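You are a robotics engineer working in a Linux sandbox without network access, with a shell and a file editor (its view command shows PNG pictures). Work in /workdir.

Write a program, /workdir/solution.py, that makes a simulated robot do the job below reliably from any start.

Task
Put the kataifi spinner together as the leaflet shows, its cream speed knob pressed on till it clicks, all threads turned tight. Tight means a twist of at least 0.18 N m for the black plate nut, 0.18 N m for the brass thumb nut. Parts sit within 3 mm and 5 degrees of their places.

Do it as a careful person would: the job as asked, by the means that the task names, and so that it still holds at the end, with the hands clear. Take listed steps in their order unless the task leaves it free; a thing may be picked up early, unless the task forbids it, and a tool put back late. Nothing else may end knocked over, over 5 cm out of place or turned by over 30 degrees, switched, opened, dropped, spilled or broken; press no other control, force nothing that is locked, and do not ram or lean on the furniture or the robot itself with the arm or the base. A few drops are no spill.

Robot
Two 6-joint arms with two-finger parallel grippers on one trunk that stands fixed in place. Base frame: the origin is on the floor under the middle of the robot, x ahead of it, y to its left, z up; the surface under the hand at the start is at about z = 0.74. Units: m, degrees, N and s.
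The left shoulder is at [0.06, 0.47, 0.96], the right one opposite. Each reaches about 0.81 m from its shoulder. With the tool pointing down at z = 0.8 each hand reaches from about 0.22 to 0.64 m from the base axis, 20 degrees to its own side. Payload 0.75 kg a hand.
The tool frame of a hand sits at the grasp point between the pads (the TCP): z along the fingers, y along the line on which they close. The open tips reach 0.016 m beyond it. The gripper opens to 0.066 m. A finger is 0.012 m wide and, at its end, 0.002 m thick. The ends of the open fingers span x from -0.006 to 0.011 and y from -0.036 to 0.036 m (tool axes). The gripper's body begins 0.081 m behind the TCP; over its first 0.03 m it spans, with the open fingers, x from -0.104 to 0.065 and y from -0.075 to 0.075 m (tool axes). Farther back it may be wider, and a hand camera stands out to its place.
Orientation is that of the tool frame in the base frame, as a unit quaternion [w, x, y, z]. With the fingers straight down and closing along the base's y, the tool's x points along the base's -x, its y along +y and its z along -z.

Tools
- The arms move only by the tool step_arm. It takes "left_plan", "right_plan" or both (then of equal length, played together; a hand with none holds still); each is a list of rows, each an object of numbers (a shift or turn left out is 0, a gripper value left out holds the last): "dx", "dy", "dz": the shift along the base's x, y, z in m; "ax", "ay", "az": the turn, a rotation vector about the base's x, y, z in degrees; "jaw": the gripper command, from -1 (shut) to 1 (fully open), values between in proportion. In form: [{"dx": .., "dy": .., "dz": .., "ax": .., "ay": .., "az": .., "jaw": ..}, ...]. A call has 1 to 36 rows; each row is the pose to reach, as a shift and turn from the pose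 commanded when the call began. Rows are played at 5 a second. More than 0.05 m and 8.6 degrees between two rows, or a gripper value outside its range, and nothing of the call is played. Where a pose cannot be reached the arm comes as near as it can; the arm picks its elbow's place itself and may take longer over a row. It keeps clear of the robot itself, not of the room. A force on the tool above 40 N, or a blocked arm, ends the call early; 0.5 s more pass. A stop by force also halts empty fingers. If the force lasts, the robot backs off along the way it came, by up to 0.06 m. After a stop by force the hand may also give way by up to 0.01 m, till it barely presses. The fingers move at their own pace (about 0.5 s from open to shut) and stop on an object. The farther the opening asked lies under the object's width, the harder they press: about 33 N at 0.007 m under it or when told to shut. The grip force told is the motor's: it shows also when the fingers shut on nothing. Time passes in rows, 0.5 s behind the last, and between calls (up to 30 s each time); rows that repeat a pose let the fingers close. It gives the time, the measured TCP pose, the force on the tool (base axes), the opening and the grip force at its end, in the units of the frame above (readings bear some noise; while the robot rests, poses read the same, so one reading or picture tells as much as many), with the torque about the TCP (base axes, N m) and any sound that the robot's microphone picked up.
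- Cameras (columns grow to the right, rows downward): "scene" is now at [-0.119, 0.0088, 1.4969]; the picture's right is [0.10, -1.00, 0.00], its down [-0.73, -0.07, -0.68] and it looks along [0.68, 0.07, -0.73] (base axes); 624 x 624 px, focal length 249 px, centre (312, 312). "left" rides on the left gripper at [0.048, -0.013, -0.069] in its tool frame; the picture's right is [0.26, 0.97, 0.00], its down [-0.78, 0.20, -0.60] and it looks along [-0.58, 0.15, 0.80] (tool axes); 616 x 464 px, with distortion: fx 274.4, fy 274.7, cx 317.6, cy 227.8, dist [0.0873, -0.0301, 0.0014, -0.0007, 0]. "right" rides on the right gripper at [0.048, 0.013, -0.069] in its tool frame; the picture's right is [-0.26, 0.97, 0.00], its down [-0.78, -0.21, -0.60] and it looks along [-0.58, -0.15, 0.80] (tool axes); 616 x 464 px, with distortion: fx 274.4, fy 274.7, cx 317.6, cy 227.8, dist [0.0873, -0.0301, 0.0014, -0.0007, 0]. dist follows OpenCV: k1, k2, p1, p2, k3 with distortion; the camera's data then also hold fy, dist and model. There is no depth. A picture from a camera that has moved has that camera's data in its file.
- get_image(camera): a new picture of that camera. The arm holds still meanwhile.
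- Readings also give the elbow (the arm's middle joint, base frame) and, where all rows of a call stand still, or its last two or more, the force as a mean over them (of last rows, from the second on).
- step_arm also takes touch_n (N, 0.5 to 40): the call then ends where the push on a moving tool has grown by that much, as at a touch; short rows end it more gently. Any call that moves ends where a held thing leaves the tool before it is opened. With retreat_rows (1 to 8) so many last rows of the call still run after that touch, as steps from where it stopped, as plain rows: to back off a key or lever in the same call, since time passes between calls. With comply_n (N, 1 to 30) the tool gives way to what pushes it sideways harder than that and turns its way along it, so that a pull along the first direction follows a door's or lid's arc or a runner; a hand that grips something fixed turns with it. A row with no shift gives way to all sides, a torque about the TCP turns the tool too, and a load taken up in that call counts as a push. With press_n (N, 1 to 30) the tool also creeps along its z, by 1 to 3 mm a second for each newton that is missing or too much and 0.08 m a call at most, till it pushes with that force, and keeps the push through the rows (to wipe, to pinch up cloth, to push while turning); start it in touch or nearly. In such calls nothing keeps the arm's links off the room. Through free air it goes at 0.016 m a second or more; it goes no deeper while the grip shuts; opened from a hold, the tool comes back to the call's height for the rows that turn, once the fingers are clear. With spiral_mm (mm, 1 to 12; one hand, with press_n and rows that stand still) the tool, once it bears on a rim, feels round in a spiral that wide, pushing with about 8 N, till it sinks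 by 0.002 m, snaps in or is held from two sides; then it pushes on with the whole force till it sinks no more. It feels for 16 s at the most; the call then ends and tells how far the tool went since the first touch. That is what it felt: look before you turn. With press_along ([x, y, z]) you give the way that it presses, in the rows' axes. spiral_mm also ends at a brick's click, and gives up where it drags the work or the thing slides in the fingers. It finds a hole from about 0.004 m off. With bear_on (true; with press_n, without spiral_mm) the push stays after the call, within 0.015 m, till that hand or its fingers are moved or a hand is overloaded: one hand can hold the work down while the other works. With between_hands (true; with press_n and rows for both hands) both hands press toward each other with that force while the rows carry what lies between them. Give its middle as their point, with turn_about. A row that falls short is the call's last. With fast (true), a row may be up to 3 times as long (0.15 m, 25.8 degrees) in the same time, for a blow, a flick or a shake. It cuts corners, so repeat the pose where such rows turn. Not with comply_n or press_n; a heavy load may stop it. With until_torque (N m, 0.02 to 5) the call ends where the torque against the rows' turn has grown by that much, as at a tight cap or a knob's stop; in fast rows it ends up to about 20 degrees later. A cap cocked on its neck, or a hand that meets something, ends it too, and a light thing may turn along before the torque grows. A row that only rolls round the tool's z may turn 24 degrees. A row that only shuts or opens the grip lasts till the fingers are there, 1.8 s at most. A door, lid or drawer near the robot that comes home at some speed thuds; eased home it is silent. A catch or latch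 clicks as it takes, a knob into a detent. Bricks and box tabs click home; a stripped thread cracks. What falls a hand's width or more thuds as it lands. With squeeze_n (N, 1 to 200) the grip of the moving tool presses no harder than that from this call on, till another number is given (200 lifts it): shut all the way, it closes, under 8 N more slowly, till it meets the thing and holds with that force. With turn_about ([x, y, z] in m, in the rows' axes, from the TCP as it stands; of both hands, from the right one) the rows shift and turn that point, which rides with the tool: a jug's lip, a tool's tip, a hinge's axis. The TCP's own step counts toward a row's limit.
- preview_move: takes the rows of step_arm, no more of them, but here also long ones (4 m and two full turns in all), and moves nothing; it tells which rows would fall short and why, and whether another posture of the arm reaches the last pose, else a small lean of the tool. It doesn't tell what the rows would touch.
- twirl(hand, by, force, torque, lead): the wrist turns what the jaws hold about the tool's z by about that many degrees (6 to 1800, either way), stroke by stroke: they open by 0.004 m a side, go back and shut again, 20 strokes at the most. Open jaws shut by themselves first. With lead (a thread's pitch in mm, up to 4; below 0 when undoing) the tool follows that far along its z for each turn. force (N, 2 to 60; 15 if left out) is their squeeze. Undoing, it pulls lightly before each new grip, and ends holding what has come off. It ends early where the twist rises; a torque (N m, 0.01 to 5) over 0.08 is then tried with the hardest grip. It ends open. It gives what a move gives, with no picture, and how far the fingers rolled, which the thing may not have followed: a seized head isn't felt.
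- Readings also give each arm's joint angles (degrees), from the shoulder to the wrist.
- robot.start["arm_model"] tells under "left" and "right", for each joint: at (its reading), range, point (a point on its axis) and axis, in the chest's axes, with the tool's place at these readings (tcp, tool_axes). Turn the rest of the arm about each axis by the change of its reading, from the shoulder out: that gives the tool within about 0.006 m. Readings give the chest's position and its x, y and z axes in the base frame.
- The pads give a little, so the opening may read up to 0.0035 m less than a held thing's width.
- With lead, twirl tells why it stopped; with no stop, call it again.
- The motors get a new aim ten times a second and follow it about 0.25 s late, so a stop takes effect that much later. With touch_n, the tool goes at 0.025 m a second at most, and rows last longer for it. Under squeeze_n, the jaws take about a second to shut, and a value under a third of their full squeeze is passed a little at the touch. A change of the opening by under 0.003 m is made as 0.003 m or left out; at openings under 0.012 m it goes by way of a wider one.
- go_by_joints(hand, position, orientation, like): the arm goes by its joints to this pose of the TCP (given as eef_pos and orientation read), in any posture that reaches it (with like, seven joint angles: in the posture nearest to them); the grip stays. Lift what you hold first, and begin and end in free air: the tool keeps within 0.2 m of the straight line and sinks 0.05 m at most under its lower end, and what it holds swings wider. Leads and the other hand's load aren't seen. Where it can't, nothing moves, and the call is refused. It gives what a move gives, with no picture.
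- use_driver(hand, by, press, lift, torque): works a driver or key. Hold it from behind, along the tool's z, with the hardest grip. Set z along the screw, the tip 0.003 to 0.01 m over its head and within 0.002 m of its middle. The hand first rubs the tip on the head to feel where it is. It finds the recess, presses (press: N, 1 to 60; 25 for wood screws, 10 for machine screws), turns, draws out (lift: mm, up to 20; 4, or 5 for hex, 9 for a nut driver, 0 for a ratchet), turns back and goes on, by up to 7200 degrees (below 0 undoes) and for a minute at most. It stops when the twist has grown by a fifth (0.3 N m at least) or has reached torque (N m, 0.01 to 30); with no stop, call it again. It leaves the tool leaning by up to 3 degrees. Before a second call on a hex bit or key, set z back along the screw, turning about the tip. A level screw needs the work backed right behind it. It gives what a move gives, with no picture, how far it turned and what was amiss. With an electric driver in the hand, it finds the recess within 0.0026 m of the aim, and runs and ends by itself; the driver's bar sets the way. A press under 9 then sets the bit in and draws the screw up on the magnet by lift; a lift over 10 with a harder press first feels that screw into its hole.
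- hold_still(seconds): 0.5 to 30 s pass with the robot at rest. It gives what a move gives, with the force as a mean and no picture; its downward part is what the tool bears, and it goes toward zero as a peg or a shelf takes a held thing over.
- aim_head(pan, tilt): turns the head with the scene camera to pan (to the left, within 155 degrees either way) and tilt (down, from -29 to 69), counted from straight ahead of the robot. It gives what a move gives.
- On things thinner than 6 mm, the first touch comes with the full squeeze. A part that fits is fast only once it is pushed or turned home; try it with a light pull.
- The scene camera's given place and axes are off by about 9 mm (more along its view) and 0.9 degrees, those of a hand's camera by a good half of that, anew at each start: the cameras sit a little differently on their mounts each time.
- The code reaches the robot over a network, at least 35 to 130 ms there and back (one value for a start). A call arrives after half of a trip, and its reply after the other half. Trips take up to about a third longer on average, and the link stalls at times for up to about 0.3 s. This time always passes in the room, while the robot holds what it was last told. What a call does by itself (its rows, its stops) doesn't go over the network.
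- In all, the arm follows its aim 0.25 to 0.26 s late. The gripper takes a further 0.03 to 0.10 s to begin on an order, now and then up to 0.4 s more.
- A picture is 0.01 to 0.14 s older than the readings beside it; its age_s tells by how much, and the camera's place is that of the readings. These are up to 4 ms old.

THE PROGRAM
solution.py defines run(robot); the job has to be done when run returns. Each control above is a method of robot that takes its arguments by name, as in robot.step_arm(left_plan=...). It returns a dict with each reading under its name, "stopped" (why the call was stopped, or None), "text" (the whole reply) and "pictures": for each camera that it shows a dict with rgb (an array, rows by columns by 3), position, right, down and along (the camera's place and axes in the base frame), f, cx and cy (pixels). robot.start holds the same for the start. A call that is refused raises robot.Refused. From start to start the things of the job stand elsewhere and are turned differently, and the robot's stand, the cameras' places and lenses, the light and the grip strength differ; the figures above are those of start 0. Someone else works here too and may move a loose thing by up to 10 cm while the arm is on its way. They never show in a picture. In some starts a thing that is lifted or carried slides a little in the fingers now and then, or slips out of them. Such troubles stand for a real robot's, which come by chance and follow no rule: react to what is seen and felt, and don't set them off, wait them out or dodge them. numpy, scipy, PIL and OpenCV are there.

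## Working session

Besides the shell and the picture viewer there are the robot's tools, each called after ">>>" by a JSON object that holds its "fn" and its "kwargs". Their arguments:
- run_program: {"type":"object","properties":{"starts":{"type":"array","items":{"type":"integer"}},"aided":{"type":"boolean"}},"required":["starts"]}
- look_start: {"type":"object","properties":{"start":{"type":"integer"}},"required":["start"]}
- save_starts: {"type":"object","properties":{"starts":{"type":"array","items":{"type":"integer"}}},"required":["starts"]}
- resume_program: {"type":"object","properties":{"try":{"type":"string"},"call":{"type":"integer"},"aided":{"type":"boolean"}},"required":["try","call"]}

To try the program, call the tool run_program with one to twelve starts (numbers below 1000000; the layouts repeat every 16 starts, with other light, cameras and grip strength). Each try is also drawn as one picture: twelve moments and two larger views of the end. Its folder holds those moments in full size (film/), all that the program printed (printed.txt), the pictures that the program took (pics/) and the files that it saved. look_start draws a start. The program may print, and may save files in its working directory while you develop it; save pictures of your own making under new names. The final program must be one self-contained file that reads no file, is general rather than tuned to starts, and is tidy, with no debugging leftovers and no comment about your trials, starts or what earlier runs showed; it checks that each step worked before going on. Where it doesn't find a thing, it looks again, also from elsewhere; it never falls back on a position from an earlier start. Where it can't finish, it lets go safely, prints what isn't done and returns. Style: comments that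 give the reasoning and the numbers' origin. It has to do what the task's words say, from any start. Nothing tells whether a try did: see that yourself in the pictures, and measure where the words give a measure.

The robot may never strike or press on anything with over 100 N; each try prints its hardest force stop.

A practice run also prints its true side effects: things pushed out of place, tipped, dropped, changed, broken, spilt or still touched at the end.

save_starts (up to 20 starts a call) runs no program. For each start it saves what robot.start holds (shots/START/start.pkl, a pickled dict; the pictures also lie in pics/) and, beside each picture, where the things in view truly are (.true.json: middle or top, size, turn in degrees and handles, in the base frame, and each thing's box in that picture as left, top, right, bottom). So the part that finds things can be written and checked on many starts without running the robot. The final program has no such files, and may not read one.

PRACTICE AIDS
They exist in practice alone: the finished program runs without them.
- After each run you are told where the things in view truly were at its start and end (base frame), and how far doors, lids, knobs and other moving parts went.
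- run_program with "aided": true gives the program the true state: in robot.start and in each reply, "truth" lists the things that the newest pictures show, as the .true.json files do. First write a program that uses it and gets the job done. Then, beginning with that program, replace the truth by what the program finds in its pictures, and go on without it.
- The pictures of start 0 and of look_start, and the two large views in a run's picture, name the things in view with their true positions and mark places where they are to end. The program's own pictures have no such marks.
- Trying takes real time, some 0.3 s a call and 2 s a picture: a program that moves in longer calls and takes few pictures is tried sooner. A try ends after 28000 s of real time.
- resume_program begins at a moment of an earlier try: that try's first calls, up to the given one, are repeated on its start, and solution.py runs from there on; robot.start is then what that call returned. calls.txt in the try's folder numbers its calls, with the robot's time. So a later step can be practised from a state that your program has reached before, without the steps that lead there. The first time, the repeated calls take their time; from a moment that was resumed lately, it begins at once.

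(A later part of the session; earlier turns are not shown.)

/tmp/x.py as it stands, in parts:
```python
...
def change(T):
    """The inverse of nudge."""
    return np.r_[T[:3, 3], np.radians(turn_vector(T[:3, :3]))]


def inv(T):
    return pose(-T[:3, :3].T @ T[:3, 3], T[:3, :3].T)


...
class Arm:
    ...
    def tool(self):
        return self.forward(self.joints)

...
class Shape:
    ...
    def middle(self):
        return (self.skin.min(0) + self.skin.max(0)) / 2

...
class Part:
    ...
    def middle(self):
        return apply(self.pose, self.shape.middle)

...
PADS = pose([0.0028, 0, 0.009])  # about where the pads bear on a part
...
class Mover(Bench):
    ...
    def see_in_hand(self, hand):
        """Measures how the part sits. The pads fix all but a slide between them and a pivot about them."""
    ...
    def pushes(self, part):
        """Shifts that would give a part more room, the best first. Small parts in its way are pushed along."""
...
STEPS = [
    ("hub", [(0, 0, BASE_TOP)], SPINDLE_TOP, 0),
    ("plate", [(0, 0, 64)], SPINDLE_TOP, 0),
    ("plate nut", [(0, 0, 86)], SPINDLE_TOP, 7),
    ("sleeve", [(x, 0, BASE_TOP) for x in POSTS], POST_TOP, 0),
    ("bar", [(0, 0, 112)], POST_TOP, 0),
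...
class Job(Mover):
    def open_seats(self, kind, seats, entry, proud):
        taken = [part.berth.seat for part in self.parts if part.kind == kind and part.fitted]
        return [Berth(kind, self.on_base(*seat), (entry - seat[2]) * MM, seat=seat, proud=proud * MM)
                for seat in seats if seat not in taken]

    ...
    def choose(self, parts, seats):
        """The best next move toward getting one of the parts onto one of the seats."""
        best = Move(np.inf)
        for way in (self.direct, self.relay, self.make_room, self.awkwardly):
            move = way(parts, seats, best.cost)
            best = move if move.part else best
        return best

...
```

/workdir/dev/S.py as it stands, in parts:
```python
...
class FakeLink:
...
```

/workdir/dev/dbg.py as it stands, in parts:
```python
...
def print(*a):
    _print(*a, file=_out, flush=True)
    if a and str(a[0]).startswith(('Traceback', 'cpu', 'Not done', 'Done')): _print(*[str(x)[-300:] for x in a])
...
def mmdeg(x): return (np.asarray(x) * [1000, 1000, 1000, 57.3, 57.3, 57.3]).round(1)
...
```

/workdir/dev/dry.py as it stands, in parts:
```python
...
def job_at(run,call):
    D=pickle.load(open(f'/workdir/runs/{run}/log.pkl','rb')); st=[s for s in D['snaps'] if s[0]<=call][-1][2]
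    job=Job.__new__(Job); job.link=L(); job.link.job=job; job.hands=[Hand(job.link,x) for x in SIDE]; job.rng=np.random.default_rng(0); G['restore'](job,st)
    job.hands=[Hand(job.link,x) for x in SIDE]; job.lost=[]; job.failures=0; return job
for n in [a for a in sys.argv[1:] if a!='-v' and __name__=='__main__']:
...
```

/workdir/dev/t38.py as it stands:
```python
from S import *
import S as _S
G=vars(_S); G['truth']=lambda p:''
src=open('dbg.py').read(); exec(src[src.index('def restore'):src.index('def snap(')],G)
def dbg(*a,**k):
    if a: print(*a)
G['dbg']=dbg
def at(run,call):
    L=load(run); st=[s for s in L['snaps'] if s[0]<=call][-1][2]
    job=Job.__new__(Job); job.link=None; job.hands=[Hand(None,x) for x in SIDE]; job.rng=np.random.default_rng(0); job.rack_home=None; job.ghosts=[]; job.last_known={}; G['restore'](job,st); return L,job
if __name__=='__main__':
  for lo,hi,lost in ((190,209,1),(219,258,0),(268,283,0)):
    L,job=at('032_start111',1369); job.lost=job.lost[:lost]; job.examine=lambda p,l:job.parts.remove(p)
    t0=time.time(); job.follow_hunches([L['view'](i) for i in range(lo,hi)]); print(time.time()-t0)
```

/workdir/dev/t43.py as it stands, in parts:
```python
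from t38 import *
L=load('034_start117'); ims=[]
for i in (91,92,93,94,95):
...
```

```bash
cd /workdir/dev; export OMP_NUM_THREADS=1; grep -n "__new__\|\.lost" dry.py t3.py | cut -c1-220; sed -i 's/job\.lost=\[\]/job.lost=[]; job.ghosts=[]; job.last_known={}/; s/j\.lost=\[\]/j.lost=[]; j.ghosts=[]; j.last_known={}/' dry.py t3.py; (timeout 500 python dry.py 2 > /tmp/d2 2>&1 & timeout 500 python dry.py 7 > /tmp/d7 2>&1; wait); cat /tmp/d2 /tmp/d7 | cut -c1-400
```

```text
dry.py:64:    _shove(s,part); part.pose=pose(s.shift-3*MM*unit(s.shift))@part.pose; s.parts.append(part); s.lost=[]
dry.py:74:    job=Job.__new__(Job); job.link=L(); job.link.job=job; job.hands=[Hand(job.link,x) for x in SIDE]; job.rng=np.random.default_rng(0); G['restore'](job,st)
dry.py:75:    job.hands=[Hand(job.link,x) for x in SIDE]; job.lost=[]; job.failures=0; return job
dry.py:78:    else: r=SURVEYS[int(n)]; job=t3.offline(r); job.link=L(); job.link.job=job; job.hands=[Hand(job.link,x) for x in SIDE]; job.lost=[]
t3.py:4:    L=load(r); job=Job.__new__(Job); job.link=FakeLink(L['calls'][-2][2]); job.hands=[Hand(job.link,n) for n in SIDE]; job.surveyed=True; job.rng=np.random.default_rng(0)
t3.py:6:    job.lost=[]
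Trying again: the nozzle first had to be pushed to where there is room.
2 5 huL | plL | plL tighten:R120 | slL slL slR | hoR baR | noL noR noL raL noL noR shove:R0.037 <the nozzle first had to be pushed to where there is room > noL raL | hoR | thR tighten:R240 thR thL tighten:L240 | liR | knR knL press:left5.0/40 | sim 1377 cpu 102
7 22 huL huR | plL plR | plL plR tighten:R240 | slL slR | baR | noL noR noR noL raR noR noR raR | hoR | thR tighten:R240 thR tighten:L80 | liR | knR press:right0.6/15 | sim 1296 cpu 79
```

>>> {"fn": "resume_program", "kwargs": {"try": "034_start124", "call": 579}}

```text
start 124: the program ran to its end; ended at 1109 s after 51 calls; force stops 0; side effects: none; picture: runs/035_start124/film.png
truly, at the start (base frame, m): spinner base middle [0.529, -0.113, 0.815], turned -94.0 degrees; black drive hub middle [0.383, 0.161, 0.747], turned -147.0 degrees; copper hot plate middle [0.539, 0.196, 0.751], turned -89.0 degrees; spacer sleeve middle [0.557, 0.36, 0.771], turned 54.0 degrees; spacer sleeve middle [0.417, 0.356, 0.771], turned -48.0 degrees; brass nozzle middle [0.295, 0.194, 0.745], turned 94.0 degrees; brass nozzle middle [0.381, -0.025, 0.745], turned 111.0 degrees; brass nozzle middle [0.335, 0.079, 0.746], turned -42.0 degrees; brass nozzle middle [0.372, -0.135, 0.746], turned -180.0 degrees; brass nozzle middle [0.381, -0.218, 0.745], turned -12.0 degrees; brass nozzle middle [0.327, -0.219, 0.768], turned -86.0 degrees; nozzle bar middle [0.488, -0.33, 0.745], turned 0.0 degrees; white batter hopper middle [0.554, -0.424, 0.768], turned -1.0 degrees; hopper lid middle [0.522, -0.515, 0.754], turned -12.0 degrees; black plate nut middle [0.312, 0.239, 0.749], turned -135.0 degrees; brass thumb nut middle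 [0.373, -0.573, 0.752], turned -58.0 degrees
truly, at the end (base frame, m): spinner base middle [0.529, -0.113, 0.815], turned -94.0 degrees; black drive hub middle [0.529, -0.112, 0.797], turned 179.0 degrees; copper hot plate middle [0.529, -0.113, 0.815], turned 177.0 degrees; spacer sleeve middle [0.538, 0.027, 0.821], turned 86.0 degrees; spacer sleeve middle [0.52, -0.252, 0.821], turned 109.0 degrees; brass nozzle middle [0.295, 0.194, 0.745], turned 94.0 degrees; brass nozzle middle [0.381, -0.025, 0.745], turned 111.0 degrees; brass nozzle middle [0.335, 0.079, 0.746], turned -42.0 degrees; brass nozzle middle [0.372, -0.135, 0.746], turned -180.0 degrees; brass nozzle middle [0.381, -0.218, 0.745], turned -12.0 degrees; brass nozzle middle [0.328, -0.219, 0.768], turned -86.0 degrees; nozzle bar middle [0.528, -0.114, 0.857], turned 86.0 degrees; white batter hopper middle [0.554, -0.424, 0.768], turned -1.0 degrees; hopper lid middle [0.522, -0.515, 0.754], turned -12.0 degrees; black plate nut middle [0.529, -0.113, 0.835], turned -51.0 degrees; brass thumb nut middle [0.373, -0.573, 0.752], turned -58.0 degrees
Done: step 4
cpu 10 pictures 9
```

>>> {"fn": "resume_program", "kwargs": {"try": "034_start115", "call": 487}}

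```text
start 115: the program ran to its end; ended at 1195 s after 199 calls; force stops 0; side effects: none; picture: runs/036_start115/film.png
truly, at the start (base frame, m): spinner base middle [0.527, -0.105, 0.815], turned -87.0 degrees; black drive hub middle [0.322, 0.102, 0.747], turned -71.0 degrees; copper hot plate middle [0.531, 0.205, 0.751], turned -86.0 degrees; spacer sleeve middle [0.345, 0.333, 0.771], turned 178.0 degrees; spacer sleeve middle [0.304, 0.355, 0.771], turned -99.0 degrees; brass nozzle middle [0.351, 0.239, 0.745], turned -3.0 degrees; brass nozzle middle [0.3, -0.04, 0.746], turned 6.0 degrees; brass nozzle middle [0.301, 0.045, 0.746], turned 126.0 degrees; brass nozzle middle [0.286, -0.141, 0.745], turned -95.0 degrees; brass nozzle middle [0.298, -0.331, 0.745], turned -71.0 degrees; brass nozzle middle [0.311, -0.244, 0.746], turned -73.0 degrees; nozzle bar middle [0.495, -0.325, 0.745], turned 0.0 degrees; white batter hopper middle [0.613, -0.391, 0.768], turned 1.0 degrees; hopper lid middle [0.631, -0.563, 0.754], turned -37.0 degrees; black plate nut middle [0.299, 0.174, 0.749], turned 100.0 degrees; brass thumb nut middle [0.349, -0.61, 0.752], turned -86.0 degrees
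truly, at the end (base frame, m): spinner base middle [0.527, -0.105, 0.815], turned -87.0 degrees; copper hot plate middle [0.527, -0.105, 0.815], turned -177.0 degrees; spacer sleeve middle [0.534, -0.246, 0.821], turned 16.0 degrees; spacer sleeve middle [0.52, 0.034, 0.821], turned -48.0 degrees; brass nozzle middle [0.351, 0.239, 0.745], turned -3.0 degrees; brass nozzle middle [0.3, -0.04, 0.746], turned 6.0 degrees; brass nozzle middle [0.301, 0.045, 0.746], turned 126.0 degrees; brass nozzle middle [0.286, -0.141, 0.745], turned -95.0 degrees; brass nozzle middle [0.298, -0.331, 0.745], turned -71.0 degrees; brass nozzle middle [0.311, -0.244, 0.746], turned -73.0 degrees; nozzle bar middle [0.527, -0.105, 0.857], turned -87.0 degrees; white batter hopper middle [0.493, -0.585, 0.768], turned -29.0 degrees; hopper lid middle [0.631, -0.563, 0.754], turned -37.0 degrees; black plate nut middle [0.527, -0.105, 0.835], turned 13.0 degrees; brass thumb nut middle [0.349, -0.61, 0.752], turned -86.0 degrees; brass thumb nut middle [0.351, -0.44, 0.752], turned 171.0 degrees
Done: step 4
cpu 60 pictures 44
```

```bash
cd /workdir; ls -t runs | head -3
```

```text
036_start115
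035_start124
034_start119
```

```bash
cd /workdir; grep -v "^   base\|wider" runs/035_start124/dbg.txt | cut -c1-150 | head -30; grep -v "^   base\|wider\|      at\|confirm" runs/036_start115/dbg.txt | cut -c1-150 | head -50
```

```text
   SEAT bar 0 0.92 147 [ 1.   1.5 20.6 -4.8  7.5 -0.8] 
   SEAT bar 1 0.95 144 [-0.1  0.6 20.3 -3.2  7.5 -0.2] 
   SEAT bar 2 0.97 163 [ 0.2  1.2 20.4 -4.9  7.5 -0.3] 
   confirm 3 (0.99, 136, array([ 0.7,  0.6, -0.1,  0.1, -0.2, -0.2]))
pick bar right 0.4 lean 18 cam low [ 33.  44.  58.  13.  65. -58.] 56
   confirm 4 (0.95, 90, array([ 0.5, -0.3,  0.7,  0. , -0.1, -0. ]))
   closed 0.0396 30.2 [ 0.8 -0.2  1.6 -0.2  0.  -0.2]
   in hand 5 0.82 89 [-0.6  0.1  0.   0.3 -0.1  0.2]
   in hand 6 0.8 87 [ 0.   0.   0.   0.1 -0.  -0. ]
== over bar call 612 t 1076.1 view 7
      at [ 0.   0.1 36.   0.2  0.   0.2] [1.6, 0.5, 1.2]
      at [ 0.7  0.6 17.2  0.5 -0.  -0. ] [0.9, 0.3, 2.1]
   >> 616 1091.8 step_arm the right tool went since the first touch: [-0.0018, -0.0007, -0.0121] | stopped in row 6 (right hand): it sank and bears ag
      at [ 1.  -0.8  1.1  1.6  0.1 -0.5] [-5.5, -2.2, -2.4]
   in hand 7 0.83 87 [-0.8 -0.   0.5 -0.3  0.2 -0.5]
      at [ 0.1 -0.8  1.   1.5 -0.1  0.1] [-5.5, -2.2, -2.4]
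== trouble call 620 t 1096.1 view 8
TROUBLE the bar had not gone home 
Trying again: the bar had not gone home.
   BASE MOVED [-0.9 -1.3  0.   0.   0.  -0.7]
   SEAT bar 8 0.94 136 [ 0.8 -0.5  0.8  2.1 -0.   0.9] 
== after bar call 625 t 1101.0 view 9
Done: step 4
== end call 630 t 1108.5 view 9
cpu 10 pictures 9
   SLIPPED bar 0.0 [ 0.51 -0.21  0.97]
search ['bar'] [ 0.37 -0.35] [ 0.65 -0.07] 8
search ['bar'] [ 0.25 -0.69] [0.73 0.47] 4
      propped 0.29 0.87 353 [ 511. -231.  810.] 63 [0.27 0.   0.96]
      propped 0.23 0.86 351 [ 502. -249.  804.] 63 [0.27 0.   0.96]
      propped 0.2 0.55 165 [ 472. -322.  788.] 66 [0.23 0.   0.97]
      propped 0.18 0.48 140 [ 480. -304.  789.] 66 [0.27 0.   0.96]
   hunch bar 0.87 [ 0.51 -0.23  0.81]
   EXAMINE bar [20, 21] (0.96, 259, 'tilt', 16, array([121.15, -24.65,  68.13])) 
== after bar call 558 t 1006.1 view 22
choose bar 105 ('right', 'hopper', 'aside')
pick hopper right 0.1 lean 15 cam low [ 8. 43. 77. -2. 45.  9.] 66
   closed 0.0517 27.8 [-1.6  0.4 -0.2 -0.2 -0.5 -0.4]
   in hand 24 0.78 86 [-0.5  0.1  0.5 -0.  -0.6 -0.2]
   in hand 25 0.8 88 [ 0.1  0.   0.   0.1 -0.1 -0.1]
== over hopper call 581 t 1039.8 view 26
   in hand 26 0.8 88 [-0.  0. -0. -0.  0.  0.]
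== after bar call 584 t 1042.8 view 27
choose bar inf None
   farther 0.95 148 [-10.8  -0.    0.2   1.1  -1.3   0.2]
== trouble call 588 t 1054.8 view 28
TROUBLE the bar is not where it was 
Trying again: the bar is not where it was.
choose bar 105 ('right', 'hopper', 'aside')
pick hopper right 0.3 lean 15 cam low [  1.  30. 102.  13.  36. -39.] 66
   closed 0.0517 27.9 [-0.8  0.1  0.2  0.1 -0.2 -0.2]
   in hand 30 0.8 88 [-0.3  0.2  0.3  0.3 -0.4 -0.1]
   in hand 31 0.81 90 [ 0.1 -0.  -0.  -0.1 -0.   0. ]
== over hopper call 612 t 1091.1 view 32
   in hand 32 0.78 87 [-0.  -0.   0.  -0.   0.1 -0. ]
== after bar call 617 t 1096.8 view 33
choose bar 1.4 ('right', 'bar', 'aside')
pick bar right 1.4 lean 22 cam low [ 17.  32.  96.  29.  46. -67.] 56
   closed 0.0398 27.9 [-0.3  0.   0.2  0.  -0.2  0.3]
   in hand 35 0.83 92 [-1.2  0.   0.3 -0.5 -0.  -0. ]
   in hand 36 0.84 93 [0.5 0.1 1.2 0.2 4.5 0.2]
== over bar call 641 t 1135.9 view 37
   in hand 37 0.86 96 [-0.1  0.1  0.   0.   0.5  0.1]
== after bar call 646 t 1141.3 view 38
choose bar 1.3 ('right', 'bar', 'direct')
pick bar right 1.3 lean 15 cam low [12. 38. 96. -5. 32. 17.] 56
   closed 0.0396 28.1 [-0.8 -0.7  0.5  0.2 -0.1 -0.4]
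   in hand 40 0.88 83 [-0.3  0.2 -0.5 -0.   0.  -0. ]
   in hand 41 0.94 88 [-0.5  0.   0.3  0.3  0.  -0. ]
== over bar call 670 t 1173.6 view 42
   in hand 42 0.91 79 [-0.1 -0.   0.1  0.3  0.4 -0.1]
== after bar call 677 t 1183.4 view 43
   SEAT bar 43 0.94 127 [-0.3  0.4  0.5  1.1 -0.1  0.3] 
== after bar call 681 t 1187.2 view 44
Done: step 4
```

```bash
cd /workdir/dev; export OMP_NUM_THREADS=1; cat > t50.py <<'E'
from t38 import *
# nozzle swing on views 92, 93 with the real see_in_hand
L,job=at('034_start117',603); hand=job.hands[0]; held=[m for m in L['notes'] if m[0]==91][0][3]
hand.in_hand=held; hand.arm.link=FakeLink({'left_opening':.013})
for i in (92,93,94):
    hand.eye.look=lambda i=i:L['view'](i); t0=time.time(); job.see_in_hand(hand); print(mmdeg(change(inv(PADS)@hand.in_hand@inv(held)@PADS)),round(time.time()-t0,1))
# the nozzle lying on the bar: early and late
for call,vs,xyz in ((713,(157,158),None),(L['snaps'][-1][0],(267,268),None)):
    L,job=at('034_start117',call); job.parts=[p for p in job.parts if not(p.kind=='nozzle' and not p.fitted and p.middle[2]>.8)]
    n=[n for n in L['notes'] if n[0]==vs[1]][0]; p=Part('nozzle',L['view'](vs[1]).tool@n[3]); job.parts.append(p); job.failures=1
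    seats=job.open_seats(*STEPS[5]); m=job.choose([p],seats); print(len(seats),m.cost,m.part and m.targets[0].how, len(job.pushes(p)))
E
python t50.py
```

```text
   in hand 92 0.65 26 [ -2.5   0.3  -0.8  -0.5 -39.3   0.9]
[  5.9   0.2   3.5  -0.5 -39.3   0.9] 1.8
   in hand 93 0.8 32 [-1.  -0.1  0.8 -0.1  1.6  0.1]
[  5.    0.2   4.2  -0.6 -37.6   0.9] 0.1
   in hand 94 0.7 28 [-0.1 -0.2  0.  -0.1  0.2  0.1]
[  5.    0.    4.2  -0.6 -37.4   1.1] 0.1
choose nozzle inf None
4 inf None 3
choose nozzle inf None
1 inf None 2
```

```bash
cd /workdir; cp -r src /tmp/src_037; cat dev/final.py; grep -n "LOADS" -B6 -A3 src/*.py | head -60
```

```text
"""builds the final solution.py (no dbg lines) and checks names"""
import glob,re,ast,builtins,sys,symtable
src=''.join(open(f).read() for f in sorted(glob.glob('/workdir/src/[a-z]_*.py')))
src=''.join(l for l in src.splitlines(True) if not l.lstrip().startswith('dbg('))
src=re.sub(r'\n+(# -{76}\n# )',lambda m:'\n\n\n'+m.group(1),src)
assert 'dbg' not in src
out=sys.argv[1] if len(sys.argv)>1 else '/workdir/solution.py'
open(out,'w').write(src)
tree=ast.parse(src); top=symtable.symtable(src,'s','exec')
defined={s.get_name() for s in top.get_symbols() if s.is_assigned() or s.is_imported() or s.is_namespace()}
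used=set()
def walk(t):
    for s in t.get_symbols():
        if s.is_global() and s.is_referenced():
            used.add(s.get_name())
            if s.get_name() not in defined and not hasattr(builtins,s.get_name()): print('UNDEFINED',s.get_name(),t.get_name())
    for c in t.get_children(): walk(c)
walk(top); print('unused globals',defined-used)
for f in ast.walk(tree):
    if isinstance(f,ast.FunctionDef):
        st={n.id for n in ast.walk(f) if isinstance(n,ast.Name) and isinstance(n.ctx,ast.Store)}|{a.arg for a in f.args.args}
        ld={n.id for n in ast.walk(f) if isinstance(n,ast.Name) and isinstance(n.ctx,ast.Load)}
        if st-ld-{'_','self'}: print('unused in',f.name,st-ld-{'_','self'})
attrs={n.attr for n in ast.walk(tree) if isinstance(n,ast.Attribute) and isinstance(n.ctx,ast.Load)}
for c in ast.walk(tree):
    if isinstance(c,ast.ClassDef):
        for f in c.body:
            if isinstance(f,ast.FunctionDef) and f.name not in attrs and f.name!='__init__': print('unused method',f.name)
print('unread attrs',{n.attr for n in ast.walk(tree) if isinstance(n,ast.Attribute) and isinstance(n.ctx,ast.Store)}-attrs)
L=src.splitlines(); print(len(L),'lines; >120:',sum(len(l)>120 for l in L),'max',max(map(len,L)))
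src/g_room.py-163-    "thumb nut": (26.6, 13.5, 10),
src/g_room.py-164-    "lid": (14, 20.5, 180),
src/g_room.py-165-    "knob": (31.4, 12.5, 10),
src/g_room.py-166-    "rack": (48, 28, 360),
src/g_room.py-167-}
src/g_room.py-168-LEANS = range(-65, 71, 5)
src/g_room.py:169:LOADS = {"plate": 1.2, "bar": 0.65, "rack": 0.5}  # kg, as judged by the arm's sag; the rest is light
src/g_room.py-170-
src/g_room.py-171-
src/g_room.py-172-Grips = collections.namedtuple("Grips", "poses costs widths")
--
src/g_room.py-254-        self.hand, self.widths, self.obstacles, self.plays, self.early = hand, widths, obstacles, plays, slack * MM / 2
src/g_room.py-255-        self.berths = [berth for berth in berths for _ in berth.poses]
src/g_room.py-256-        self.places = np.concatenate([berth.poses for berth in berths])
src/g_room.py-257-        self.tools = self.places[:, None] @ poses
src/g_room.py-258-        self.cost = np.concatenate([
src/g_room.py-259-            strain(hand.arm.inverse(berth.moves[:, None, None] @ berth.poses[:, None] @ poses),
src/g_room.py:260:                   LOADS.get(berth.kind, 0), slack).max(0) + berth.costs[:, None] for berth in berths])
src/g_room.py-261-        body = gripper_skin(hand.name, 0)[1]
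src/g_room.py-262-        lowest = (self.tools[..., 2, :3] @ body[ConvexHull(body).vertices].T).min(-1) + self.tools[..., 2, 3]
src/g_room.py-263-        self.cost[(self.tools[..., 2, 2] > 0.01) | (lowest + self.early < TABLE + 4 * MM)] = np.inf
--
src/h_job.py-21-        self.parked = PARKED * (MIRROR if name == "right" else 1)
src/h_job.py-22-        self.held = self.in_hand = self.source = None  # a part, its pose in the tool, its last berth
src/h_job.py-23-        self.width = 0  # of what is held, in mm
src/h_job.py-24-        self.in_doubt = False  # whether the last look failed to show how that sits
src/h_job.py-25-
src/h_job.py-26-    def hold(self, part):
src/h_job.py:27:        self.held, self.arm.load = part, LOADS.get(part.kind, 0) if part else 0
src/h_job.py-28-
src/h_job.py-29-    def skin(self):
src/h_job.py-30-        points = np.concatenate(gripper_skin(self.name, round(self.arm.opening, 3)))
```

```bash
cd /workdir; grep -n "def strain" -A28 src/*.py | head -60; grep -n "\.load" src/*.py
```

```text
src/g_room.py:210:def strain(q, load=0, slack=0):
src/g_room.py-211-    """What a posture costs: near a straight elbow or wrist, small moves come out coarse."""
src/g_room.py-212-    cost = 3 * ramp(q[..., 2], 55, 30) ** 2 + 2 * ramp(q[..., 4], 35, 15) ** 2
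src/g_room.py-213-    cost += 2 * ramp(np.minimum(q - JOINT_LOW, JOINT_HIGH - q)[..., [0, 1, 3, 5]].min(-1), 25, 0) ** 2
src/g_room.py-214-    cost += 8 * np.maximum(shoulder_torque(q, load) / 2 - 9, 0) ** 2  # it stalls at 20 N m
src/g_room.py-215-    return np.where(within_limits(q, -slack), cost, np.inf)
src/g_room.py-216-
src/g_room.py-217-
src/g_room.py-218-class Berth:
src/g_room.py-219-    """A place of a part, with its poses that are all alike there. The part comes straight
src/g_room.py-220-    down from rise above it, at entry it meets the peg or the hole that guides it, and it
src/g_room.py-221-    stands proud of its place until it is turned or pressed home; how names the grips for it."""
src/g_room.py-222-
src/g_room.py-223-    def __init__(self, kind, T, entry=0, rise=0, seat=None, proud=0, how="usual"):
src/g_room.py-224-        self.kind, self.pose, self.entry, self.seat, self.proud, self.how = kind, T, entry, seat, proud, how
src/g_room.py-225-        self.rise = rise or entry + 0.016 + (0 if entry else 0.014)
src/g_room.py-226-        # With the base's back to the robot, the fingers pass the hopper only within a few degrees, and barely.
src/g_room.py-227-        self.cramped = kind == "knob" and seat is not None
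src/g_room.py-228-        turns = np.arange(0, 360, 2 if self.cramped else HOLDS[kind][2])
src/g_room.py-229-        self.costs = np.zeros(len(turns))
src/g_room.py-230-        lies = abs(T[2, 2]) < 0.7 and HOLDS[kind][2] <= 90
src/g_room.py-231-        if lies:  # beside a wall, a lying part can be taken from a little to one side
src/g_room.py-232-            turns = np.add.outer([0, 180], [0, -9, 9, -18, 18]).ravel() + np.degrees(np.arctan(T[2, 1] / T[2, 0]))
src/g_room.py-233-            self.costs = np.tile([0, 0.5, 0.5, 1.5, 1.5], 2)
src/g_room.py-234-        self.poses = np.array([T @ spin(a * Z) for a in turns])
src/g_room.py-235-        if lies and kind in ("hub", "sleeve"):  # whose two ends are alike
src/g_room.py-236-            self.poses = np.r_[self.poses, self.poses @ pose(2 * SHAPES[kind].middle) @ spin(180 * Y)]
src/g_room.py-237-            self.costs = np.tile(self.costs, 2)
src/g_room.py-238-        # An upright nozzle is let go of, and taken, with its head a little above its seat.
src/b_arm.py:102:        self.load = 0
src/b_arm.py:142:        own, carried = (SAG * torque for torque in weight_torques(self.hand, q, self.load))
src/h_job.py:27:        self.held, self.arm.load = part, LOADS.get(part.kind, 0) if part else 0
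```

```bash
cd /workdir; python - <<'E'
p='/workdir/src/g_room.py'
s=open(p).read()
old='''LOADS = {"plate": 1.2, "bar": 0.65, "rack": 0.5}  # kg, as judged by the arm's sag; the rest is light
'''
new='''# Not true masses: the loads (kg) at which the model of the arm sags as the arm does. The rest is light.
LOADS = {"plate": 1.2, "bar": 0.65, "rack": 0.5}
'''
assert old in s
open(p,'w').write(s.replace(old,new))
E
python dev/final.py; cp solution.py /tmp/final_037.py; python -c "import ast;ast.parse(open('/workdir/solution.py').read())"; grep -n "dbg\|pickle\|open(" solution.py | head
```

```text
UNDEFINED self top
unused globals {'run'}
unused in propped {'score'}
unused in awkwardly {'seats'}
unread attrs set()
2848 lines; >120: 0 max 120
```

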